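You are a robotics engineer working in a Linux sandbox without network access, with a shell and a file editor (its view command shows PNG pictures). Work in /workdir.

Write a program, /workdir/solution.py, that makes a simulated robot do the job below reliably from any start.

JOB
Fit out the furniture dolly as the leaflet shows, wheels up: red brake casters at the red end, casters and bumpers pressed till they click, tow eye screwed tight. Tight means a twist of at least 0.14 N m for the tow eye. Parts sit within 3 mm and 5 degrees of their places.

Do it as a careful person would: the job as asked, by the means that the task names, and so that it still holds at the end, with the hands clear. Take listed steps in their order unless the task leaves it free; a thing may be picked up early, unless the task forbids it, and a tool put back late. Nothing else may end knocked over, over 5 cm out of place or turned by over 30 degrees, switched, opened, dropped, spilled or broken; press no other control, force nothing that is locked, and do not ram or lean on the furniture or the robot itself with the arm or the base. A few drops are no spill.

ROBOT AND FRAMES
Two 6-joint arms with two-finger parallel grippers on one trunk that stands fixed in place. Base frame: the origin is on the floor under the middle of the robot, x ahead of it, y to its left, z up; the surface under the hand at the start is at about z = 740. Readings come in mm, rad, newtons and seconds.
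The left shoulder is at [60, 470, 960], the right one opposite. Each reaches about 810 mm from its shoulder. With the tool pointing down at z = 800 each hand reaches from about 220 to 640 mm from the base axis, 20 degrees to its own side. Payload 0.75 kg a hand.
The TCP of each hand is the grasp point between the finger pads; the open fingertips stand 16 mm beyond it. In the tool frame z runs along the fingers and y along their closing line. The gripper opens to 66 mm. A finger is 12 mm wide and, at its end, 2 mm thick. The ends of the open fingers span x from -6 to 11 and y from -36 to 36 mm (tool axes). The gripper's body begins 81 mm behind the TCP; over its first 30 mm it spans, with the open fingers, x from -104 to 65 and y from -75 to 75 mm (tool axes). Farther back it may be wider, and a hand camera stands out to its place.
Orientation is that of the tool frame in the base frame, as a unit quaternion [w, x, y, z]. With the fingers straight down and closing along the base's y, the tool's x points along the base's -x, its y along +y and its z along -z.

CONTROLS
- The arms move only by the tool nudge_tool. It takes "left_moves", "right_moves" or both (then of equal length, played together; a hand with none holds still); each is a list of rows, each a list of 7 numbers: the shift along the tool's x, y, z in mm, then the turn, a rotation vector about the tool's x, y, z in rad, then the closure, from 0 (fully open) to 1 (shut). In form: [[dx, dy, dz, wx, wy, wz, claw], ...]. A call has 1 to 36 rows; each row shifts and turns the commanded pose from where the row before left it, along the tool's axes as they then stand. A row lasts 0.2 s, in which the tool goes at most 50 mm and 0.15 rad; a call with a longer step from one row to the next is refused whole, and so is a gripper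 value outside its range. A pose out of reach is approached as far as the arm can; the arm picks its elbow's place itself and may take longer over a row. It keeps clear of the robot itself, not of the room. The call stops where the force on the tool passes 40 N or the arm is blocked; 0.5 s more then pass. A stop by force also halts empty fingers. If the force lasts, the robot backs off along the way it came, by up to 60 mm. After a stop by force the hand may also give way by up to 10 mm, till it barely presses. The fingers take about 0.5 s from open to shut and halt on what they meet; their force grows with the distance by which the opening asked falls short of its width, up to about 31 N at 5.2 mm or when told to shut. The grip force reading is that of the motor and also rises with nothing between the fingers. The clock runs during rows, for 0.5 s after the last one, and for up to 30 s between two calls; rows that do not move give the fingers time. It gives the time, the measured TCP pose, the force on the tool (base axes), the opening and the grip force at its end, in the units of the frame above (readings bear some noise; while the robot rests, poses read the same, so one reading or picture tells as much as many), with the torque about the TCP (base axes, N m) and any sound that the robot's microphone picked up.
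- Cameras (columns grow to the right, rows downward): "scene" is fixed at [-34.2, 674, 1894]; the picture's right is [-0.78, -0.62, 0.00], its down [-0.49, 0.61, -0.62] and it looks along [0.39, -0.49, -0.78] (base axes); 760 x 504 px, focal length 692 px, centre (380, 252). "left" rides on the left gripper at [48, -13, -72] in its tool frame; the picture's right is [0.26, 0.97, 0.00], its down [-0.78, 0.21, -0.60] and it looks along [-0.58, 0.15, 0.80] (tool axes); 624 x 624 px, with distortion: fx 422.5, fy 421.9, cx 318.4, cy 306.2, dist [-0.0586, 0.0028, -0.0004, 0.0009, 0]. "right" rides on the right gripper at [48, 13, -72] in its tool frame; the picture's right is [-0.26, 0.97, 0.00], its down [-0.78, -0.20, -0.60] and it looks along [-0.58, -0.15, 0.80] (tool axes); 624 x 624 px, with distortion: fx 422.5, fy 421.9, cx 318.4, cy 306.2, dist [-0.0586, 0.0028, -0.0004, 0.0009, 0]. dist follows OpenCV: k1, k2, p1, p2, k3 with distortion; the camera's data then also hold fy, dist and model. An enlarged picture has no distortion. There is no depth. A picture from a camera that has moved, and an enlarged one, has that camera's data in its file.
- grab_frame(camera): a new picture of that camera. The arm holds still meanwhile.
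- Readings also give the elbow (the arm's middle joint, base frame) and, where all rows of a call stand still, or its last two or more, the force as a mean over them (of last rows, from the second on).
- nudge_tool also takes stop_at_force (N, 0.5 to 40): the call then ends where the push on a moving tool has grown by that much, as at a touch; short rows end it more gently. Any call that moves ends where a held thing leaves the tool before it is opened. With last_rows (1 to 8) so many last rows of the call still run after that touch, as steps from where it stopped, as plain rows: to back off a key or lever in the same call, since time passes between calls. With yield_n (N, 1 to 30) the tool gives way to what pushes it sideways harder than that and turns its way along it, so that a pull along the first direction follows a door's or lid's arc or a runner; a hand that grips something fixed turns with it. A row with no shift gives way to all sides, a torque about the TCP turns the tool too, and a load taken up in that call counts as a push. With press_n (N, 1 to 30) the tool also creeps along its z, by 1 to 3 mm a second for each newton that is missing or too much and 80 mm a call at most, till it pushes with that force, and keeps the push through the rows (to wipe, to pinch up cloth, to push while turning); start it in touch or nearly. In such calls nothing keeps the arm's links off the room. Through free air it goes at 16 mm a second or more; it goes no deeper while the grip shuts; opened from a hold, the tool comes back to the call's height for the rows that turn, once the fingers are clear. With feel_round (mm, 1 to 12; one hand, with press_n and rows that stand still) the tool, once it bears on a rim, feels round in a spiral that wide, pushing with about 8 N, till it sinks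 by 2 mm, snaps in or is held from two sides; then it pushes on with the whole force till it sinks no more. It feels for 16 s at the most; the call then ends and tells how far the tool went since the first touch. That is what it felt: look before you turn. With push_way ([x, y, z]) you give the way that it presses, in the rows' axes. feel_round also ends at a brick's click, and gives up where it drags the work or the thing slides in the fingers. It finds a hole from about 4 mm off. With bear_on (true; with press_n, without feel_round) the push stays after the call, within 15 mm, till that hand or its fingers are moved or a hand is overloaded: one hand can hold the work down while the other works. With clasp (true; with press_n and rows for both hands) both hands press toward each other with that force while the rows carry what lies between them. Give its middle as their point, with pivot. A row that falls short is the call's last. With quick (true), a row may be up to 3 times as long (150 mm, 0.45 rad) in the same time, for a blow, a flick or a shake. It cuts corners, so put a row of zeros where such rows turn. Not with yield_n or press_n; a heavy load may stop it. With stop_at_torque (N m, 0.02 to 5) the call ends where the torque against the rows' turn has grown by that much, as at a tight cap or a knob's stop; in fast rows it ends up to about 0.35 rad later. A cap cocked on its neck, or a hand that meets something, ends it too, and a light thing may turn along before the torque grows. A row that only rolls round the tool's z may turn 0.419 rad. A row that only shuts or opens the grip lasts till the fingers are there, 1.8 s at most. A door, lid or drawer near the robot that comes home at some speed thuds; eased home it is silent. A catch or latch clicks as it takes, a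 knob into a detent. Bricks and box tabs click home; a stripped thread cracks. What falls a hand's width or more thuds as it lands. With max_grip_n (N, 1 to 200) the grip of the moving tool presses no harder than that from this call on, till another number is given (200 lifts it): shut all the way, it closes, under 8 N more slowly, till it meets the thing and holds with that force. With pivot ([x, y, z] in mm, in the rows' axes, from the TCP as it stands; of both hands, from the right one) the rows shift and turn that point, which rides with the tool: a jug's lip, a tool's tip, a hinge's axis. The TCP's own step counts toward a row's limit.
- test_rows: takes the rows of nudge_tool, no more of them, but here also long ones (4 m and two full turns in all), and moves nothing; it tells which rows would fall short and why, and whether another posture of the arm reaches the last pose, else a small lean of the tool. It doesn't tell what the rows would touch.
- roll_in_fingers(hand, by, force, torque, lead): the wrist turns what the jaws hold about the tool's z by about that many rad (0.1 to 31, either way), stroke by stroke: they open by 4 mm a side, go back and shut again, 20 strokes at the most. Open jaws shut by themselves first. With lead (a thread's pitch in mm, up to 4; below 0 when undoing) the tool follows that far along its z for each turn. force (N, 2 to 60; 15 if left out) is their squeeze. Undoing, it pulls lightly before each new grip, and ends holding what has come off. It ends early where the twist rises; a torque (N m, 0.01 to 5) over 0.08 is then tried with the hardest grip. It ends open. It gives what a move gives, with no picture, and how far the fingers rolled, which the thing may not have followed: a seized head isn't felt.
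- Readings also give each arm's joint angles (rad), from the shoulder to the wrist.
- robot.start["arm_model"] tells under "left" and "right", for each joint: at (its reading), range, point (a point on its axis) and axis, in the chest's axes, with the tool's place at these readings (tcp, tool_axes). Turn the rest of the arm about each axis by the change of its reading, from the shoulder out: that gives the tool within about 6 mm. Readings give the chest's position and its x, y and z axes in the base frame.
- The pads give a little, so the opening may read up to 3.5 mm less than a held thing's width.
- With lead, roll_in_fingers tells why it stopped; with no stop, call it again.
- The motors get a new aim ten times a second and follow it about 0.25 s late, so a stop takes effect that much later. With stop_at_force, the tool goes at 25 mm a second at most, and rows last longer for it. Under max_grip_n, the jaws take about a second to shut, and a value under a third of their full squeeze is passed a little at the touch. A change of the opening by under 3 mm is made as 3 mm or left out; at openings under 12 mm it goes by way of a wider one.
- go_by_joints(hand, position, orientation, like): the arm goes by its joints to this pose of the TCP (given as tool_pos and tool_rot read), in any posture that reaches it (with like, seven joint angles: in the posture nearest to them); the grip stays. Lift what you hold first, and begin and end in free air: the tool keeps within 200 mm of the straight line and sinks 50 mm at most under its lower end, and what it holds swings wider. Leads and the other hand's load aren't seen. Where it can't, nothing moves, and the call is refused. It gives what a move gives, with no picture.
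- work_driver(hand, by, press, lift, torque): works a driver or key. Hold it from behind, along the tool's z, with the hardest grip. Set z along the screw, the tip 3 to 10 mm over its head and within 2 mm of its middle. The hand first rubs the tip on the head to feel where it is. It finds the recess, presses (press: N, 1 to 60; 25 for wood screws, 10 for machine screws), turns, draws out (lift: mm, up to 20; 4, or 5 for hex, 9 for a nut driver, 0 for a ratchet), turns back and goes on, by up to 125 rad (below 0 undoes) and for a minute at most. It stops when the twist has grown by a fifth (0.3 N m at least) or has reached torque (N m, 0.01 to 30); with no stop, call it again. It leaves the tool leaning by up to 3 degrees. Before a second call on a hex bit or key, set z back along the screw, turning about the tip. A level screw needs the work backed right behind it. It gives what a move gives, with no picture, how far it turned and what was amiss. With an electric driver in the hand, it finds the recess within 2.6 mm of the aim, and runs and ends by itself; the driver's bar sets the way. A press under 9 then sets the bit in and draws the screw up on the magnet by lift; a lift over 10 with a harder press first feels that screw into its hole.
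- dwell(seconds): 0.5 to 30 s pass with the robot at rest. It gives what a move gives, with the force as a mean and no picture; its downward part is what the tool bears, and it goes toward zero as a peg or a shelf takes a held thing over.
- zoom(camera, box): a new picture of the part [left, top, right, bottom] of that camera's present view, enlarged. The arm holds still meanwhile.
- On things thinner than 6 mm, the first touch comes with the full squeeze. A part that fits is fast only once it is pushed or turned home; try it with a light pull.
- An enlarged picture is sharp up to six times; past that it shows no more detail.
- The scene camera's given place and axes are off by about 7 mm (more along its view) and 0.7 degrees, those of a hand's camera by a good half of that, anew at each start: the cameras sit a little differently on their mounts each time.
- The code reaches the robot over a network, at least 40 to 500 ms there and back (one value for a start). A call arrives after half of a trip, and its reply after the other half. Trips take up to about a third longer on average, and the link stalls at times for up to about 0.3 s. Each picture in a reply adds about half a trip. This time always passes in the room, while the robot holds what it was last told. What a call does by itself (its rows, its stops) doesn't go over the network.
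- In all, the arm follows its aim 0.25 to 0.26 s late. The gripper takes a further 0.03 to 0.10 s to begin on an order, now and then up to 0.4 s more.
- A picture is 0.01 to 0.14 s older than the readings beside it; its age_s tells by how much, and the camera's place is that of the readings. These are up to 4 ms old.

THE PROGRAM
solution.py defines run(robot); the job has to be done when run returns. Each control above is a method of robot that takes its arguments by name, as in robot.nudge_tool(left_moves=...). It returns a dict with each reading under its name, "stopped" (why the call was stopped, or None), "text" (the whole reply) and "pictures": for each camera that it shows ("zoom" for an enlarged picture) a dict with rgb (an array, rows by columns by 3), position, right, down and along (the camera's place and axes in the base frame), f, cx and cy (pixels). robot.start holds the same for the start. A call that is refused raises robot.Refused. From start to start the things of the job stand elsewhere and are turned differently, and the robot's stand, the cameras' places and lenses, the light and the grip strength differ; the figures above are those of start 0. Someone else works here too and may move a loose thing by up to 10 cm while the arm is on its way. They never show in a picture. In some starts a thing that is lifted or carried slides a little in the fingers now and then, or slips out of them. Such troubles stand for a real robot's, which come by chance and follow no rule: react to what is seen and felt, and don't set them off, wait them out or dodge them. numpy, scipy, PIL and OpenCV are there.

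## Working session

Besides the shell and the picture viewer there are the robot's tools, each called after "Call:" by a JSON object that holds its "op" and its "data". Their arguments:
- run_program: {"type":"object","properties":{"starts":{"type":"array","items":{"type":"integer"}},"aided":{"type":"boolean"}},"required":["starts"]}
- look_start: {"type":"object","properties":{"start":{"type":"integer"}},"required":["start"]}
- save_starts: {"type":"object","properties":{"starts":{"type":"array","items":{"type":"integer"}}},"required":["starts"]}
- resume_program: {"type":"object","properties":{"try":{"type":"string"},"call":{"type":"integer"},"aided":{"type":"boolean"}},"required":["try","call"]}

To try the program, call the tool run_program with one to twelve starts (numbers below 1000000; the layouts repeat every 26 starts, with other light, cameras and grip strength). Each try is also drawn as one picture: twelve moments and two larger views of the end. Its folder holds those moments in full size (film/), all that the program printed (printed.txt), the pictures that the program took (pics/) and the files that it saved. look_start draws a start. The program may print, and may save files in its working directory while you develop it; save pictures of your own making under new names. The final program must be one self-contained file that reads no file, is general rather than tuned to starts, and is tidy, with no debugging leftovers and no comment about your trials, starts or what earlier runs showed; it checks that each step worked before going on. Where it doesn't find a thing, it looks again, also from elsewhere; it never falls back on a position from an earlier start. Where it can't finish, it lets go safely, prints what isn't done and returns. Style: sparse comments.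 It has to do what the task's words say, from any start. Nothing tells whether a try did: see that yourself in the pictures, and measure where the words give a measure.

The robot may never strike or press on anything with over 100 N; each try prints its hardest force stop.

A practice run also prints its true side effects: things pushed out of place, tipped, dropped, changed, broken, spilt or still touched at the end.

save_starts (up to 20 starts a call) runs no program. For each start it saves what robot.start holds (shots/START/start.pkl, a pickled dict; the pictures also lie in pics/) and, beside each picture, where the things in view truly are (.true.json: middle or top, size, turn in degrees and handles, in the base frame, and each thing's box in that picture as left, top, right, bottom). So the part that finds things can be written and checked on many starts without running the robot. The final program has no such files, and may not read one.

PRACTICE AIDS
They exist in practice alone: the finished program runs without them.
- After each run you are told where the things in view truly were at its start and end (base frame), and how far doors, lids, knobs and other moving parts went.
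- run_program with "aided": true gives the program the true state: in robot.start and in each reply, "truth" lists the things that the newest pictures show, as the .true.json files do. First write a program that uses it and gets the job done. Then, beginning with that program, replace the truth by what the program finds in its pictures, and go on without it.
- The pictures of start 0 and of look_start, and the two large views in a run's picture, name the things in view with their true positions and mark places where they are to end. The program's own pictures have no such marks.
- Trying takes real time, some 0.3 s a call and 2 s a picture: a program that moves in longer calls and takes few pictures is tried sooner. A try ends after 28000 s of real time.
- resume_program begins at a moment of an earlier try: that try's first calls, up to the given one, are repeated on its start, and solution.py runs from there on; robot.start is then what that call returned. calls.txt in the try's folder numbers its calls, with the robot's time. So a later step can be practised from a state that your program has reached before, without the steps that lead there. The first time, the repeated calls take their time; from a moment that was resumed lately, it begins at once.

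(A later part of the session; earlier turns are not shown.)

```bash
cd /workdir; cat src/a_geom.py src/b_model.py src/c_parts.py
```

```text
import itertools
import math

import cv2
import numpy as np
from scipy import ndimage
from scipy.spatial import ConvexHull
from scipy.spatial.transform import Rotation

HANDS = ("left", "right")
TABLE = 740.0
EX, EY, EZ = np.eye(3)
DEG = math.pi / 180


# ---------------------------------------------------------------- geometry

def vec(*values):
    return np.array(values, float)


def norm(v):
    return float(np.linalg.norm(v))


def unit(v):
    v = np.asarray(v, float)
    return v / np.maximum(np.linalg.norm(v, axis=-1, keepdims=True), 1e-12)


def wrap(angle):
    return (angle + math.pi) % (2 * math.pi) - math.pi


def turn(v):
    return cv2.Rodrigues(np.asarray(v, float).reshape(3, 1))[0]


def turns(axis, angles):
    K, angles = np.cross(np.eye(3), axis), np.asarray(angles)[..., None, None]
    return np.eye(3) + np.sin(angles) * K + (1 - np.cos(angles)) * (K @ K)


def rotvec(R):
    return Rotation.from_matrix(R).as_rotvec()


def heading(v):
    return math.atan2(v[1], v[0])


def swing(a, b):
    """The shortest rotation that takes direction a to direction b."""
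    axis = np.cross(a, b)
    return turn(unit(axis) * math.atan2(norm(axis), np.dot(a, b)))


def tilt_of(R):
    """The angle between a pose's z and straight up."""
    return np.arccos(np.clip(R[..., 2, 2], -1, 1))


class Pose:
    def __init__(self, p=(0, 0, 0), R=None):
        self.p = np.array(p, float)
        self.R = np.eye(3) if R is None else np.array(R, float)

    def __matmul__(self, other):
        if isinstance(other, Pose):
            return Pose(self.p + self.R @ other.p, self.R @ other.R)
        return np.asarray(other, float) @ self.R.T + self.p

    def inv(self):
        return Pose(-self.R.T @ self.p, self.R.T)

    def moved(self, shift):
        return Pose(self.p + shift, self.R)

    def turned(self, R, about=None):
        about = self.p if about is None else about
        return Pose(about + R @ (self.p - about), R @ self.R)

    def toward(self, other, share):
        step = turn(rotvec(other.R @ self.R.T) * share)
        return Pose(self.p + share * (other.p - self.p), step @ self.R)

    @property
    def yaw(self):
        return heading(self.R[:, 0])


def flat(x, y, yaw=0.0, z=TABLE):
    return Pose((x, y, z), turn(EZ * yaw))


class Picture:
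    """A camera picture with its lens and the camera's pose as given."""

    def __init__(self, data):
        self.rgb = np.asarray(data["rgb"])[..., :3].astype(np.float32)
        u, _, v = np.linalg.svd(np.array([data["right"], data["down"], data["along"]], float).T)
        self.given = Pose(data["position"], u @ v)
        self.pose = self.given
        self.f = vec(data["f"], data.get("fy", data["f"]))
        self.centre = vec(data["cx"], data["cy"]) - 0.5
        self.dist = np.array(data.get("dist", np.zeros(5)), float)
        self.size = vec(self.rgb.shape[1], self.rgb.shape[0])
        self.hidden = np.zeros(self.rgb.shape[:2], bool)
        self.blurs = {}

    def pixels(self, points):
        """Pixels of points given in the camera's own axes."""
        depth = np.maximum(points[..., 2], 1.0)
        x, y = np.clip(points[..., 0] / depth, -2, 2), np.clip(points[..., 1] / depth, -2, 2)
        r = np.minimum(x * x + y * y, 2.5)
        k1, k2, p1, p2, k3 = self.dist
        gain = 1 + r * (k1 + r * (k2 + r * k3))
        xy = np.stack([x * gain + 2 * p1 * x * y + p2 * (r + 2 * x * x),
                       y * gain + 2 * p2 * x * y + p1 * (r + 2 * y * y)], -1)
        return xy * self.f + self.centre

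    def project(self, points):
        return self.pixels(self.pose.inv() @ points)

    def rays(self, pixels):
        """Directions of pixels in the camera's own axes."""
        want = np.asarray(pixels, float)
        ray = np.concatenate([(want - self.centre) / self.f, np.ones(want.shape[:-1] + (1,))], -1)
        for _ in range(4 if self.dist.any() else 0):
            ray[..., :2] += (want - self.pixels(ray)) / self.f
        return ray

    def on_level(self, pixels, z):
        ray = self.rays(pixels) @ self.pose.R.T
        return self.pose.p + ray * ((z - self.pose.p[2]) / np.minimum(ray[..., 2:], -1e-3))

    def shows(self, pixels, margin=3):
        inside = np.all((pixels >= margin) & (pixels <= self.size - 1 - margin), -1)
        at = np.clip(np.rint(pixels), 0, self.size - 1).astype(int)
        return inside & ~self.hidden[at[..., 1], at[..., 0]]

    def blurred(self, sigma):
        if sigma not in self.blurs:
            self.blurs[sigma] = cv2.GaussianBlur(self.rgb, (0, 0), sigma)
        return self.blurs[sigma]

    def colours(self, pixels, sigma=0.7):
        return sample(self.blurred(sigma), pixels)


def sample(image, pixels):
    at = np.asarray(pixels, np.float32)
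    count = at.size // 2
    grid = np.zeros((-(-max(count, 1) // 512) * 512, 2), np.float32)
    grid[:count] = at.reshape(-1, 2)
    out = cv2.remap(image, grid.reshape(-1, 512, 2), None, cv2.INTER_LINEAR, borderMode=cv2.BORDER_REPLICATE)
    return out.reshape((-1,) + image.shape[2:])[:count].reshape(at.shape[:-1] + image.shape[2:])


# ---------------------------------------------------------------- shapes

PAINT = {"table": (140, 140, 140), "wood": (206, 167, 121), "red": (185, 73, 71), "hole": (39, 26, 15),
         "white": (238, 236, 232), "black": (58, 58, 61), "void": (14, 14, 14), "yellow": (229, 193, 67),
         "grey": (110, 112, 117), "hub": (54, 54, 55), "block": (146, 114, 91), "screw": (195, 196, 199),
         "steel": (140, 133, 127), "brass": (180, 150, 70), "bore": (103, 99, 94), "finger": (26, 26, 28),
         "tray": (82, 83, 89)}
PAINT_INDEX = {name: i for i, name in enumerate(PAINT)}
COLOURS = np.array(list(PAINT.values()), float)
DARK = [PAINT_INDEX[name] for name in ("hole", "black", "void", "finger", "hub")]
SHINY = [PAINT_INDEX[name] for name in ("steel", "brass")]


def shaded(paint, normal):
    return COLOURS[paint] * (0.6 + 0.4 * np.clip(normal[..., 2:], 0, 1))


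class Solid:
    """A convex body of one colour."""

    def __init__(self, points, paint, used=True):
        points = np.asarray(points, float)
        hull = ConvexHull(points)
        self.paint, self.used = PAINT_INDEX[paint], used
        self.corners = points[hull.vertices]
        self.planes = hull.equations[np.unique(hull.equations.round(5), axis=0, return_index=True)[1]]
        self.centre = (points.min(0) + points.max(0)) / 2
        self.radius = np.linalg.norm(points - self.centre, axis=1).max() + 0.1
        face, corner = np.nonzero(hull.neighbors > np.arange(len(hull.neighbors))[:, None])
        sides = np.stack([hull.equations[face], hull.equations[hull.neighbors[face, corner]]], 1)
        ends = np.stack([points[hull.simplices[face, (corner + k) % 3]] for k in (1, 2)], 1)
        bend = np.sum(sides[:, 0, :3] * sides[:, 1, :3], 1)
        real = bend < 0.99995
        self.sides, self.ends, self.sharp = sides[real], ends[real], bend[real] < 0.5

    def outline(self, eye):
        front = self.sides[..., :3] @ eye + self.sides[..., 3] > 0
        return self.ends[(front[:, 0] != front[:, 1]) | (front[:, 0] & self.sharp)]

    def hit(self, eye, rays):
        """Distance along each unit ray, infinite for a miss, and the normal met."""
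        slope = rays @ self.planes[:, :3].T
        slope[np.abs(slope) < 1e-9] = 1e-9
        at = -(self.planes[:, :3] @ eye + self.planes[:, 3]) / slope
        entry = np.where(slope < 0, at, -np.inf)
        first = entry.max(1)
        met = (first < np.where(slope > 0, at, np.inf).min(1)) & (first > 0)
        return np.where(met, first, np.inf), self.planes[entry.argmax(1), :3]

    def distance(self, points):
        """Roughly how far outside the points lie."""
        return (points @ self.planes[:, :3].T + self.planes[:, 3]).max(-1)


def box(xs, ys, zs, paint, used=True):
    return Solid(list(itertools.product(xs, ys, zs)), paint, used)


def lathe(profile, paint, at=(0, 0, 0), axis=EZ, sides=32, used=True):
    angles = np.arange(sides) * 2 * math.pi / sides
    grow = 2 / (1 + math.cos(math.pi / sides))
    points = [(r * grow * math.cos(a), r * grow * math.sin(a), z) for r, z in profile for a in angles]
    return Solid(Pose(at, swing(EZ, axis)) @ points, paint, used)


def disc(radius, paint, at, axis=EZ, thick=0.06, used=True):
    return lathe([(radius, 0), (radius, thick)], paint, at, axis, 24, used)


def cast(scene, eye, rays):
    """What the rays meet first among (solids, pose) pairs: distance, paint and normal."""
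    reach, paint = np.full(len(rays), np.inf), np.zeros(len(rays), int)
    normal = np.tile(EZ, (len(rays), 1))
    for solids, pose in scene:
        local_eye, local_rays = pose.inv() @ eye, rays @ pose.R
        offsets = np.array([solid.centre for solid in solids]) - local_eye
        near = (offsets @ local_rays.T) ** 2 > (np.sum(offsets ** 2, 1) - [solid.radius ** 2 for solid in solids])[:, None]
        for k in np.flatnonzero(near.any(1)):
            tried = np.flatnonzero(near[k])
            distance, met = solids[k].hit(local_eye, local_rays[tried])
            nearer = distance < reach[tried]
            won = tried[nearer]
            reach[won], paint[won], normal[won] = distance[nearer], solids[k].paint, met[nearer] @ pose.R.T
    return reach, paint, normal


# ---------------------------------------------------------------- fitting a shape to a picture

class Edges:
    """Points on the visible edges of a shape, with the change of colour expected across each."""

    def __init__(self, picture, solids, pose, others=(), spacing=5.0, backdrop="table", margin=0):
        to_camera = picture.pose.inv() @ pose
        ends = np.concatenate([s.outline(to_camera.inv().p) for s in solids if s.used])
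        length = np.linalg.norm(ends[:, 1] - ends[:, 0], axis=1)
        which = np.repeat(np.arange(len(ends)), np.ceil(length / 0.5).astype(int))
        share = (np.arange(len(which)) - np.searchsorted(which, which) + 0.5) / np.bincount(which)[which]
        way = unit(ends[which, 1] - ends[which, 0])
        points = ends[which, 0] + way * (share * length[which])[:, None]
        seen = to_camera @ points
        pixels = picture.pixels(seen)
        along = picture.pixels(to_camera @ (points + 0.5 * way)) - pixels
        run = np.cumsum(np.minimum(np.linalg.norm(along, axis=1), spacing))
        keep = (np.diff(np.floor(run / spacing), prepend=0) > 0) & (seen[:, 2] > 15)
        keep &= np.all(np.abs(seen[:, :2]) < 1.2 * seen[:, 2:], 1)
        keep &= np.all((pixels > -margin) & (pixels < picture.size + margin), 1)
        points, seen, pixels = points[keep], seen[keep], pixels[keep]
        across = unit(along[keep])[:, ::-1] * (1, -1)

        rays = [unit(seen)] + [unit(picture.rays(pixels + side * 1.3 * across)) for side in (1, -1)]
        reach, paint, normal = cast([(solids, pose), *others], picture.pose.p, np.concatenate(rays) @ picture.pose.R.T)
        reach, paint, normal = reach.reshape(3, -1), paint.reshape(3, -1)[1:], normal.reshape(3, -1, 3)[1:]
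        beyond = np.isinf(reach[1:])
        paint[beyond] = PAINT_INDEX[backdrop or "table"]
        colour = shaded(paint, normal)
        hue = unit(colour[0]) - unit(colour[1])
        dark = np.isin(paint, DARK).any(0)
        by_hue = (np.linalg.norm(hue, axis=1) > 0.1) & ~dark
        step = colour[0] - colour[1]
        probe = np.where(by_hue[:, None], unit(hue), np.sign(step.sum(1, keepdims=True) + 1e-6) * unit(np.ones(3)))
        contrast = np.sum(probe * step, 1) / (colour.mean((0, 2)) + 15)
        loose = np.isin(paint, SHINY).any(0) & ~by_hue & ~dark
        loose |= (paint == PAINT_INDEX["white"]).any(0) & ~by_hue & (contrast < 0.2)
        if backdrop is None:
            loose |= beyond.any(0) & ~dark
        loose &= paint[0] != paint[1]
        keep = (reach[0] > np.linalg.norm(seen, axis=1) - 0.4) & (loose | (contrast > 0.1))
        keep &= ~np.isin(paint, SHINY).all(0)
        if not np.isin(PAINT_INDEX["finger"], [s.paint for s in solids]):
            keep &= (paint != PAINT_INDEX["finger"]).all(0)
        self.points, self.pixels, self.across = points[keep], pixels[keep], across[keep]
        self.probe, self.loose = probe[keep], loose[keep]
        self.contrast = np.where(loose, 0.4, np.clip(contrast, 0.15, 1.0))[keep]
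        self.weight = np.where(loose, 0.4, np.where(paint[0] == paint[1], 0.4, 1.0))[keep]

    def response(self, picture, pixels, sigma, pick=slice(None)):
        """How well the picture shows each edge at these pixels (edges by places by 2); 1 is as expected."""
        reach = self.across[pick, None] * (0.6 + 0.9 * sigma)
        ahead, behind = picture.colours(pixels + reach, sigma), picture.colours(pixels - reach, sigma)
        change = ahead - behind
        value = np.where(self.loose[pick, None], np.linalg.norm(change, axis=2), np.sum(change * self.probe[pick, None], 2))
        light = ndimage.uniform_filter1d((ahead + behind).mean(2) / 2, 5, axis=1, mode="nearest") + 15
        return value / light / (0.6 * self.contrast[pick, None]) * picture.shows(pixels)


def spread(shift, tilt, spin=None, axes=None):
    """Covariance of a pose's error: a shift in mm and a turn in degrees."""
    angles = np.broadcast_to(tilt, 3) if spin is None else (tilt, tilt, spin)
    cov = np.diag(np.r_[np.broadcast_to(shift, 3), np.array(angles) * DEG] ** 2)
    both = np.kron(np.eye(2), np.eye(3) if axes is None else axes)
    return both @ cov @ both.T


def skew(v):
    return np.cross(np.eye(3), v)


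def about(cov, lever):
    """The same covariance told at a point that lies `lever` from the first."""
    move = np.eye(6)
    move[:3, 3:] = -skew(lever)
    return move @ cov @ move.T


def gap(pose, base):
    return np.r_[pose.p - base.p, rotvec(pose.R @ base.R.T)]


def stepped(pose, delta):
    return Pose(pose.p + delta[:3], turn(delta[3:]) @ pose.R)


class Fit:
    def __init__(self, pose, information=None, score=0.0, count=0):
        self.pose, self.score, self.count = pose, score, count
        self.information = np.zeros((6, 6)) if information is None else information


def pixel_slopes(picture, edges, pose):
    arms = edges.points @ pose.R.T
    moves = [np.tile(e, (len(arms), 1)) for e in np.eye(3)] + [np.cross(e, arms) for e in np.eye(3)]
    here = picture.project(arms + pose.p)
    steps = [0.05] * 3 + [0.0005] * 3
    return here, np.stack([np.sum((picture.project(arms + pose.p + m * s) - here) * edges.across, 1) / s
                           for m, s in zip(moves, steps)], 1)


def slide(picture, solids, pose, radius, others=(), backdrop="table", best=1, points=260):
    """Turns of the line of sight, up to `radius` pixels, that lay the shape best on the picture."""
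    edges = Edges(picture, solids, pose, others, 4.0, backdrop, margin=radius / 2)
    if len(edges.points) < 8:
        return []
    pick = slice(None, None, max(1, len(edges.points) // points))
    pitch = 2.0 if radius <= 24 else 3.0 if radius <= 70 else 4.0
    steps = np.arange(-math.ceil(radius / pitch), math.ceil(radius / pitch) + 1) * pitch
    shifts = np.stack(np.meshgrid(steps, steps), -1).reshape(-1, 2)
    value = np.clip(edges.response(picture, edges.pixels[pick, None] + shifts, pitch * 0.8, pick), -0.3, 0.8)
    score = (edges.weight[pick] @ value / edges.weight[pick].sum()).reshape(len(steps), -1)
    peaks = np.flatnonzero(score == ndimage.maximum_filter(score, 5))
    middle, found = edges.pixels.mean(0), []
    for i in peaks[np.argsort(-score.flat[peaks])][:best]:
        sight = unit(picture.rays(np.array([middle, middle + shifts[i]]))) @ picture.pose.R.T
        found.append((score.flat[i], swing(*sight)))
    return found


def refine(picture, solids, pose, cov, others=(), backdrop="table", prior=None, reaches=(9, 6, 4, 3, 2.5)):
    """Least squares on the edges' offsets, held to the prior pose by its covariance."""
    prior, stiffness = prior or pose, np.linalg.inv(cov)
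    fit, edges = Fit(pose), None
    for level, reach in enumerate(reaches):
        if level % 2 == 0:
            edges = Edges(picture, solids, pose, others, 4.0, backdrop)
            if len(edges.points) < 8:
                return Fit(pose)
        here, slopes = pixel_slopes(picture, edges, pose)
        offsets = np.linspace(-reach, reach, 2 * int(2 * reach) + 1)
        value = edges.response(picture, here[:, None] + offsets[:, None] * edges.across[:, None], 1.2 if reach > 4 else 0.7)
        peak = (value[:, 1:-1] >= value[:, :-2]) & (value[:, 1:-1] > value[:, 2:])
        merit = peak * np.minimum(value[:, 1:-1], 0.8 + 0.2 * value[:, 1:-1]) * np.exp(-0.7 * (offsets[1:-1] / reach) ** 2)
        at, rows = merit.argmax(1) + 1, np.arange(len(here))
        left, top, right = value[rows, at - 1], value[rows, at], value[rows, at + 1]
        offset = offsets[at] + (offsets[1] - offsets[0]) * 0.5 * np.clip((right - left) / (2 * top - left - right + 1e-9), -1, 1)
        strength = np.clip((top - 0.15) / 0.4, 0, 1) * (merit.max(1) > 0) * edges.weight
        delta, lag = np.zeros(6), gap(pose, prior)
        for scale in (0.6 * reach, 0.4 * reach, 0.3 * reach, 0.3 * reach):
            weight = strength / (1 + ((offset - slopes @ delta) / scale) ** 2) ** 2
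            information = slopes.T @ (slopes * weight[:, None]) / 1.5 ** 2
            delta = np.linalg.solve(information + stiffness, slopes.T @ (weight * offset) / 1.5 ** 2 - stiffness @ lag)
        pose = stepped(pose, delta)
        good = strength * (np.abs(offset - slopes @ delta) < 1.5)
        in_view = edges.weight * picture.shows(here)
        fit = Fit(pose, information, good.sum() / max(in_view.sum(), 8), good.sum())
    return fit


def locate(picture, solids, guesses, cov, radius, others=(), backdrop="table", tries=2):
    """The best fit of a shape near any of the guessed poses."""
    starts = [(score, guess, R) for guess in guesses
              for score, R in slide(picture, solids, guess, radius, others, backdrop, tries)]
    starts.sort(key=lambda start: -start[0])
    fits = [Fit(guesses[0])]
    for score, guess, R in starts[:tries]:
        if score > 0.6 * starts[0][0]:
            moved = Pose(guess.turned(R, picture.pose.p).p, guess.R)
            eased = cov + spread(norm(moved.p - guess.p) / 2, 0)
            fits.append(refine(picture, solids, moved, eased, others, backdrop, guess))
    return max(fits, key=lambda fit: fit.score * min(fit.count, 40))


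# ---------------------------------------------------------------- the things, in their own axes (mm)

RAIL_TOP, BAR_TOP, BLOCK_TOP = 41.0, 22.0, 34.0
FLANGE, SHANK, STEM, EYE_SHANK, RING = 10.0, 28.0, 30.0, 11.0, 22.0
SOCKETS = [vec(x, y, RAIL_TOP) for x in (-125, 125) for y in (-82.5, 82.5)]
INSERT = vec(0, -82.5, RAIL_TOP)
PIN_X, PIN_Y, PIN_HEIGHT = 152.3, 24.0, 17.0
AXLE = vec(14, 0, 43)


def frame_shape():
    solids = [disc(8, "brass", INSERT, used=False), disc(4.15, "hole", INSERT, thick=0.12)]
    for side in (-1, 1):
        solids += [box((-160, 160), (55 * side, 110 * side), (BAR_TOP, RAIL_TOP), "wood"),
                   box((90 * side, 160 * side), (-110, 110), (2, BAR_TOP), "red" if side > 0 else "wood"),
                   box((91 * side, 159 * side), (-109, 109), (0, 2), "void", used=False),
                   box((147.5, 159), (56.5 * side, 108.5 * side), (RAIL_TOP, RAIL_TOP + 0.06), "red")]
        for end in (-1, 1):
            solids += [disc(4, "screw", (101 * end, y * side, RAIL_TOP), thick=0.5) for y in (65.5, 99.5)]
            solids.append(lathe([(3, 0), (3, PIN_HEIGHT - 4), (1.5, PIN_HEIGHT)], "steel",
                                (PIN_X * end, PIN_Y * side, BAR_TOP), sides=12, used=False))
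    return solids + [disc(9.25, "hole", socket) for socket in SOCKETS]


def bushing_shape():
    return [lathe([(14, 0), (14, FLANGE)], "white"), disc(7, "bore", (0, 0, FLANGE)),
            lathe([(6.5, -SHANK), (9, 3.5 - SHANK), (9, 0)], "white")]


def bumper_shape():
    return [box((-17, 17), (-40, 40), (0, 25.8), "black"), box((-12.2, 12.2), (-12.2, 12.2), (25.8, 26), "yellow"),
            *[disc(3.9, "void", (0, y, 25.8)) for y in (-PIN_Y, PIN_Y)]]


def caster_shape(paint):
    tread = [(22.5, -9), (24.25, -8.25), (25, -6.5), (25, 6.5), (24.25, 8.25), (22.5, 9)]
    plate = [(-13.8, 12), (13.6, 12)] + [(AXLE[0] + 7.7 * math.cos(a), AXLE[2] + 7.7 * math.sin(a))
                                         for a in np.arange(5) * math.pi / 4]
    solids = [lathe(tread, paint, AXLE, EY), lathe([(15, -9.2), (15, 9.2)], "hub", AXLE, EY),
              lathe([(14, 0), (16, 2), (16, 10), (14, 12)], "steel"),
              lathe([(3.2, -STEM), (5, 6 - STEM), (5, 0)], "steel", sides=16)]
    solids += [Solid([(x, side * y, z) for x, z in plate for y in (10.8, 12.8)], "steel") for side in (-1, 1)]
    return solids + [box((12, 40), (-10.5, 10.5), (11.7, 15.5), "red")] * (paint == "red")


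def eye_shape():
    ring = [[((13.9 + 3.9 * math.cos(b)) * math.cos(a), 3.9 * math.sin(b), RING + (13.9 + 3.9 * math.cos(b)) * math.sin(a))
             for b in np.arange(12) * math.pi / 6] for a in np.arange(15) * math.pi / 7]
    return [lathe([(9.8, 0), (9.8, 3)], "steel"), lathe([(3, -EYE_SHANK), (4, 1 - EYE_SHANK), (4, 0)], "steel", sides=16),
            *[Solid(a + b, "steel") for a, b in zip(ring, ring[1:])]]


def block_shape(half, holes, radius):
    return [box((-half[0], half[0]), (-half[1], half[1]), (0, BLOCK_TOP), "block"),
            *[disc(radius, "hole", hole) for hole in holes]]


def finger_shapes(opening):
    wedge = [(8.4, -0.07, 16), (-1.6, -0.07, 16), (8.3, 1.85, 16), (-1.6, 1.85, 16),
             (22.7, 7.2, -36), (-19.9, 4.9, -36), (18.9, 24.25, -36), (-19.9, 24.25, -36)]
    return [Solid([(x, side * (opening / 2 + y), z) for x, y, z in wedge], "finger") for side in (-1, 1)]


def carriage_shapes(opening):
    steps = [(5, -36), (27, -36), (-5, -55), (42, -70), (-5, -81), (42, -81)]
    return [Solid([(x, side * (opening / 2 + y), z) for x in (-24, 24) for y, z in steps], "finger") for side in (-1, 1)]


PALM = [box((-30, 30), (-62, 62), (-111, -81), "finger"), box((-104, -50), (-21, 21), (-140, -88), "finger"),
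        box((30, 65), (-28, 28), (-100, -66), "finger"), box((-35, 35), (-35, 35), (-215, -111), "finger")]


def hand_shapes(opening):
    return finger_shapes(opening) + carriage_shapes(opening) + PALM


BUSHING_HOLES = [vec(x, y, BLOCK_TOP) for x in (-30, 30) for y in (-55, 0)]
EYE_HOLE = vec(0, 55, BLOCK_TOP)
CASTER_HOLES = [vec(x, y, BLOCK_TOP) for x in (-35, 35) for y in (-40, 40)]
SHAPES = {"frame": frame_shape(), "bushing": bushing_shape(), "bumper": bumper_shape(), "eye": eye_shape(),
          "plain caster": caster_shape("grey"), "brake caster": caster_shape("red"),
          "bushing block": block_shape((55, 80), BUSHING_HOLES, 9.8),
          "caster block": block_shape((60, 70), CASTER_HOLES, 6.2),
          "tray": [box((-64, 64), (-49, 49), (0, 28), "tray")]}
```

```bash
cd /workdir; cat src/d_arm.py src/e_body.py
```

```text
# ---------------------------------------------------------------- one arm

JOINTS = [0, 1, 3, 4, 5, 6]
OPENING = 66.0
STIFFNESS = vec(70, 220, 250, 50, 60, 10)           # N m per rad
LAG_RISING = vec(-3, -15, -9, -3, -6, -4) / 1000    # reading less aim, of a joint that has just moved that way
LAG_FALLING = vec(3, 28, 7, 4, 5, 5) / 1000
SLACK = vec(1, 2, 2, 2, 2, 4) / 1000                # smaller moves of a joint are not tried
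LONGEST = 600.0                                     # from the shoulder to the wrist


def stretch_cost(span):
    return (np.maximum(span - 555, 0) / 30) ** 2


class Arm:
    """Kinematics and readings of one arm. Poses are true ones, by the calibration, unless called read."""

    def __init__(self, name, start):
        model, self.name = start["arm_model"][name], name
        self.limits = np.array(model["range"])[JOINTS]
        self.points = np.array(model["point"])[JOINTS] + start["chest position"]
        self.axes, self.rest = unit(np.array(model["axis"])[JOINTS]), np.array(model["at"])[JOINTS]
        self.end = Pose(np.add(model["tcp"], start["chest position"]), Rotation.from_matrix(np.array(model["tool_axes"]).T).as_matrix())
        self.points, self.axes, self.end = self.chain(np.zeros(6))
        self.rest = np.zeros(6)
        self.shoulder = self.points[1]
        self.signs = np.sign(self.axes[:, 1] + self.axes[:, 2])
        upper = self.points[2] - self.shoulder
        self.upper, self.crook = norm(upper), math.atan2(upper[0], upper[2])
        self.fore, self.hand = norm(self.points[4] - self.points[2]), norm(self.end.p - self.points[4])
        self.errors = np.zeros(15)   # joint offsets, shift of the stand, shift and turn of the camera
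        self.claw = 0.0
        self.read(start)
        self.aim, self.push = self.q - (LAG_RISING + LAG_FALLING) / 2, np.zeros(6)
        self.given_mount = self.read_pose.inv() @ Picture(start["pictures"][name]).given

    def chain(self, q):
        moved, points, axes = Pose(), [], []
        for point, axis, angle in zip(self.points, self.axes, q - self.rest):
            points.append(moved @ point)
            axes.append(moved.R @ axis)
            moved = moved @ Pose().turned(turn(axis * angle), point)
        return np.array(points), np.array(axes), moved @ self.end

    def forward(self, q):
        return self.chain(q)[2]

    def jacobian(self, q, point=None):
        points, axes, tool = self.chain(q)
        return np.vstack([np.cross(axes, (tool.p if point is None else point) - points).T, axes.T])

    def tool_at(self, q, errors=None):
        errors = self.errors if errors is None else errors
        return self.forward(q + errors[:6]).moved(errors[6:9])

    def mount(self, errors=None):
        errors = self.errors if errors is None else errors
        return self.given_mount @ Pose(errors[9:12], turn(errors[12:]))

    @property
    def tool(self):
        return self.tool_at(self.q)

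    def shapes(self, q, opening):
        """The hand and the long links, roughly, as (solids, pose) pairs."""
        points, axes, tool = self.chain(q + self.errors[:6])
        scene = [(hand_shapes(opening), tool.moved(self.errors[6:9]))]
        for a, b in ((points[1], points[2]), (points[2], points[4])):
            way = unit(b - a)
            link = box((-45, norm(b - a) + 30), (-52, 52), (-45, 45), "finger")
            scene.append(([link], Pose(a, np.stack([way, axes[1], np.cross(way, axes[1])], 1))))
        return scene

    def angles(self, R, p):
        """Joint readings, elbow up, for tool poses, and how far each wrist lies from the shoulder."""
        x, y, z = np.moveaxis(p - self.hand * R[..., 2] - self.shoulder - self.errors[6:9], -1, 0)
        span, azimuth = np.sqrt(x * x + y * y + z * z), np.arctan2(y, x)
        reached = np.minimum(span, self.upper + self.fore - 1.5)
        bend = np.arccos(np.clip((reached ** 2 - self.upper ** 2 - self.fore ** 2) / (2 * self.upper * self.fore), -1, 1))
        lean = np.arctan2(np.hypot(x, y), z) - np.arctan2(self.fore * np.sin(bend), self.upper + self.fore * np.cos(bend))
        rest = np.swapaxes(turns(EZ, azimuth) @ turns(EY, lean + bend), -1, -2) @ R
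        q = np.stack([azimuth, lean - self.crook, bend + self.crook, np.arctan2(rest[..., 1, 2], rest[..., 0, 2]),
                      np.arccos(np.clip(rest[..., 2, 2], -1, 1)), np.arctan2(rest[..., 2, 1], -rest[..., 2, 0])], -1)
        return q * self.signs - self.errors[:6], span

    def solve(self, pose):
        """Joint readings for a pose, or for the nearest that the arm gets to it."""
        return np.clip(self.angles(pose.R, pose.p)[0], self.limits[:, 0] + 0.03, self.limits[:, 1] - 0.03)

    def strain(self, R, p):
        """How awkward tool poses are for the arm; infinite beyond its reach."""
        q, span = self.angles(R, p)
        room = np.minimum(q - self.limits[:, 0], self.limits[:, 1] - q).min(-1)
        cost = stretch_cost(span) + (np.maximum(25 * DEG - q[..., 4], 0) / (12 * DEG)) ** 2
        cost += (q[..., 3] / (100 * DEG)) ** 4 + (np.maximum(0.45 - room, 0) * 3) ** 2
        return np.where((span > 190) & (span < LONGEST) & (room > 0.1) & (q[..., 4] > 10 * DEG), cost, np.inf)

    def read(self, reply):
        w, x, y, z = reply[self.name + "_tool_rot"]
        self.q = np.array(reply[self.name + "_joint angles"])[JOINTS]
        self.settle_on(Pose(reply[self.name + "_tool_pos"], Rotation.from_quat([x, y, z, w]).as_matrix()))
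        self.opening = reply[self.name + "_grip_width"]
        self.force = np.array(reply.get(self.name + "_mean force", reply[self.name + "_contact_force"]))
        self.torque = np.array(reply[self.name + "_torque"])

    def settle_on(self, read_pose):
        """Sharpen the rounded joint readings with a reading of the tool's pose."""
        weights = vec(1, 1, 1, 200, 200, 200)
        J = self.jacobian(self.q) * weights[:, None]
        miss = gap(read_pose, self.forward(self.q)) * weights
        self.q = self.q + np.linalg.solve(J.T @ J + 400 * np.eye(6), J.T @ miss)
        self.read_pose = read_pose

    def line(self, q_from, q_to):
        """Joint readings along a straight line of the TCP, a row apart."""
        a, b = self.tool_at(q_from), self.tool_at(q_to)
        sweep = np.abs(q_to - q_from)
        steps = math.ceil(max(norm(b.p - a.p) / 28, norm(rotvec(b.R @ a.R.T)) / 0.13, sweep.max() / 0.16, 1))
        path = []
        for share in np.arange(1, steps) / steps:
            blend = q_from + share * (q_to - q_from)
            path.append(self.solve(Pose(a.p + share * (b.p - a.p), self.tool_at(blend).R)))
        return path + [q_to]

    def rows(self, path, force=None, point=None):
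        """Rows that lead the soft joints along a path of readings and then push with a force at a point."""
        aims, at = [self.aim + self.push], self.q
        self.run = np.zeros(6)
        self.push = np.zeros(6) if force is None else self.jacobian(self.q, point)[:3].T @ force / 1000 / STIFFNESS
        for q in path:
            step = np.where(np.abs(q - at) > SLACK, q - at, 0)
            self.aim = np.where(step != 0, q - np.where(step > 0, LAG_RISING, LAG_FALLING), self.aim)
            self.run = step + self.run * (self.run * step >= 0)
            at = at + step
            aims.append(self.aim + self.push)
        poses, rows = [self.forward(q) for q in aims], []
        for a, b in zip(poses, poses[1:]):
            parts = math.ceil(max(norm(b.p - a.p) / 48, norm(rotvec(a.R.T @ b.R)) / 0.145, 1))
            for k in range(parts):
                step = a.toward(b, k / parts).inv() @ a.toward(b, (k + 1) / parts)
                rows.append([*map(float, step.p), *map(float, rotvec(step.R)), float(self.claw)])
        return rows

    def rested_freely(self):
        """After a move through free air the readings tell where the aim lies."""
        lag = np.clip(self.q - self.aim, LAG_RISING, LAG_FALLING)
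        edge = np.where(self.run > 0, LAG_RISING, LAG_FALLING)
        self.aim = self.q - np.where(np.abs(self.run) > 3 * SLACK, 0.6 * edge + 0.4 * lag, lag)

    def still(self, count):
        return [[0.0] * 6 + [float(self.claw)]] * count


# ---------------------------------------------------------------- both arms, the cameras and their calibration

def downward(yaw, tilt=0.0):
    """Fingers down with the camera looking along `yaw`; a tilt swings the fingers that way too."""
    return turn(EZ * yaw) @ turn(-EY * tilt) @ np.diag([-1.0, 1.0, -1.0])


def outline_mask(picture, scene, margin):
    mask = np.zeros(picture.hidden.shape, np.uint8)
    for solids, pose in scene:
        for solid in solids:
            ends = picture.pose.inv() @ pose @ solid.ends
            seen = (ends[:, :1] + np.linspace(0, 1, 9)[:, None] * (ends[:, 1:] - ends[:, :1])).reshape(-1, 3)
            seen = seen[np.all(np.abs(seen[:, :2]) < 1.5 * seen[:, 2:], 1)]
            if len(seen) > 2:
                cv2.fillConvexPoly(mask, cv2.convexHull(np.rint(picture.pixels(seen)).astype(np.int32)), 1)
    return cv2.dilate(mask, np.ones((2 * margin + 1,) * 2, np.uint8)) > 0


def colour_cast(picture):
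    """Gains that make the picture's plain grey surfaces grey."""
    rgb = picture.rgb[::4, ::4].reshape(-1, 3)
    rgb = rgb[(rgb.min(1) > 60) & (rgb.max(1) < 245)]
    gains = np.ones(3)
    for width in (0.3, 0.15, 0.08):
        tint = rgb * gains / (rgb * gains).mean(1, keepdims=True)
        plain = np.ptp(tint, axis=1) < width
        if plain.sum() > 300:
            gains /= np.median(tint[plain], 0)
    return gains.astype(np.float32)


class Body:
    ARM_DOUBT = np.r_[vec(0.8, 1, 1.2, 2.5, 2.5, 2.5) * DEG, [6] * 3, 3, 3, 7, [0.3 * DEG] * 3]
    SCENE_DOUBT = np.r_[5, 5, 9, [0.5 * DEG] * 3]
    FRAME_DOUBT = vec(60, 60, 15 * DEG)
    SLOTS = {"left": slice(0, 15), "right": slice(15, 30), "scene": slice(30, 36), "frame": slice(36, 39)}

    def __init__(self, robot):
        self.robot = robot
        self.arms = {name: Arm(name, robot.start) for name in HANDS}
        self.state = np.zeros(39)
        self.cov = np.diag(np.r_[self.ARM_DOUBT, self.ARM_DOUBT, self.SCENE_DOUBT, self.FRAME_DOUBT] ** 2)
        for name, arm in self.arms.items():
            arm.errors = self.state[self.SLOTS[name]]
        self.gains = {name: colour_cast(Picture(data)) for name, data in robot.start["pictures"].items()}
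        self.heard = []

    @property
    def frame(self):
        return flat(*self.state[self.SLOTS["frame"]])

    def reset_frame(self, pose, shift, spin):
        slot = self.SLOTS["frame"]
        self.state[slot] = (*pose.p[:2], pose.yaw)
        self.cov[slot], self.cov[:, slot] = 0, 0
        self.cov[slot, slot] = np.diag(vec(shift, shift, spin * DEG) ** 2)

    def call(self, control, **arguments):
        reply = getattr(self.robot, control)(**arguments)
        if "left_tool_pos" in reply:
            for arm in self.arms.values():
                arm.read(reply)
        return reply

    def play(self, arm, rows, **options):
        for first in range(0, len(rows), 36):
            reply = self.call("nudge_tool", **{arm.name + "_moves": rows[first:first + 36]}, **options)
            if reply["stopped"]:
                arm.aim, arm.push, arm.run = arm.q.copy(), np.zeros(6), np.zeros(6)
                break
        return reply

    def follow(self, arm, targets, claw=None, free=True, **options):
        """Straight lines through poses or joint readings."""
        path = [arm.q]
        for target in targets:
            q = arm.solve(target) if isinstance(target, Pose) else target
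            path += arm.line(path[-1], q)
        arm.claw = arm.claw if claw is None else claw
        reply = self.play(arm, arm.rows(path[1:]) + arm.still(1), **options)
        if free:
            arm.rested_freely()
        return reply

    def trim(self, arm, pose, point=(0, 0, 12), sideways=0.8, upright=1.5, tries=4):
        """Work off what is left between the tool and a pose nearby, as seen at a point that rides with the tool."""
        for attempt in range(tries + 1):
            at = arm.tool @ point
            miss = np.r_[pose @ point - at, gap(pose, arm.tool)[3:]]
            if norm(miss[:2]) < sideways and abs(miss[2]) < upright and norm(miss[3:]) < 1.2 * DEG:
                return True
            if attempt < tries:
                weights = vec(1, 1, 0.8 / upright, 35, 35, 35)
                J = arm.jacobian(arm.q, at) * weights[:, None]
                options = []
                for used in ([0, 1, 2, 3, 4, 5], [0, 2, 3, 4, 5], [0, 3, 4, 5], [3, 4, 5]):
                    step = np.zeros(6)
                    step[used] = np.linalg.solve(J[:, used].T @ J[:, used] + 30 * np.eye(len(used)), J[:, used].T @ (miss * weights))
                    options.append((norm(J @ step - miss * weights) ** 2 + 0.35 * len(used), step))
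                self.play(arm, arm.rows([arm.q + min(options, key=lambda option: option[0])[1]]) + arm.still(1))
                arm.rested_freely()
        return False

    def grip(self, arm, claw, **options):
        arm.claw = claw
        return self.play(arm, arm.still(3), **options)

    def camera_pose(self, picture, state):
        errors = state[self.SLOTS[picture.camera]]
        if picture.camera == "scene":
            return picture.given @ Pose(errors[:3], turn(errors[3:]))
        arm = self.arms[picture.camera]
        return arm.tool_at(picture.q, errors) @ arm.mount(errors)

    def develop(self, camera, data):
        picture = Picture(data)
        picture.camera = camera
        picture.rgb *= self.gains[camera]
        if camera != "scene":
            arm = self.arms[camera]
            arm.settle_on(picture.given @ arm.given_mount.inv())
            picture.q, picture.opening = arm.q, arm.opening
        picture.postures = {name: (arm.q, arm.opening) for name, arm in self.arms.items()}
        self.aim(picture)
        return picture

    def aim(self, picture):
        """Give a picture its camera's pose by the present calibration."""
        picture.pose = self.camera_pose(picture, self.state)
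        if picture.camera != "scene":
            picture.tool = picture.pose @ self.arms[picture.camera].mount().inv()
            hand = finger_shapes(picture.opening) + carriage_shapes(picture.opening + 10)
            picture.hidden = outline_mask(picture, [(hand, picture.tool)], 4)
        else:
            picture.hidden = np.zeros_like(picture.hidden)
        for name, (q, opening) in picture.postures.items():
            if name != picture.camera:
                picture.hidden |= outline_mask(picture, self.arms[name].shapes(q, opening), 3)

    def photo(self, camera, box=None):
        if box is None:
            return self.develop(camera, self.call("grab_frame", camera=camera)["pictures"][camera])
        return self.develop(camera, self.call("zoom", camera=camera, box=[int(v) for v in box])["pictures"]["zoom"])

    def learn(self, picture, fit, placed, noise):
        """Kalman update from a fit of something whose pose follows from the state."""
        def miss(state):
            return gap(picture.pose @ self.camera_pose(picture, state).inv() @ placed(state), fit.pose)

        information = np.linalg.solve(np.eye(6) + fit.information @ noise, fit.information)
        before, state = self.state.copy(), self.state.copy()
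        for _ in range(2):
            left = miss(state)
            H = np.stack([(miss(state + 1e-5 * e) - left) / 1e-5 for e in np.eye(len(state))], 1)
            gain = self.cov @ H.T @ np.linalg.solve(np.eye(6) + information @ H @ self.cov @ H.T, information)
            innovation = H @ (state - before) - left
            state = before + gain @ innovation
        surprise = innovation @ np.linalg.solve(np.eye(6) + information @ H @ self.cov @ H.T, information) @ innovation
        return state, self.cov - gain @ H @ self.cov, surprise

    def accept(self, state, cov):
        self.state[:], self.cov = state, (cov + cov.T) / 2

    def calibrate_mount(self, picture):
        """Find how the camera sits on its mount from the open fingers that it sees."""
        arm, slot = self.arms[picture.camera], self.SLOTS[picture.camera]
        picture.rgb = np.maximum(picture.rgb, 0.45 * np.percentile(picture.rgb, 85))
        picture.hidden[:] = False
        picture.hidden[440:] = True
        cov = about(spread((4, 4, 8), 0.3, axes=picture.pose.R), picture.tool.p - picture.pose.p)
        guesses = [picture.tool.moved(picture.pose.R[:, 2] * depth) for depth in range(-20, 21, 5)]
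        fit = locate(picture, finger_shapes(picture.opening), guesses, cov, 66, tries=4)
        if fit.score > 0.4:
            self.accept(*self.learn(picture, fit, lambda state: arm.tool_at(picture.q, state[slot]), spread(0.3, 1.0))[:2])
        self.aim(picture)
        return fit
```

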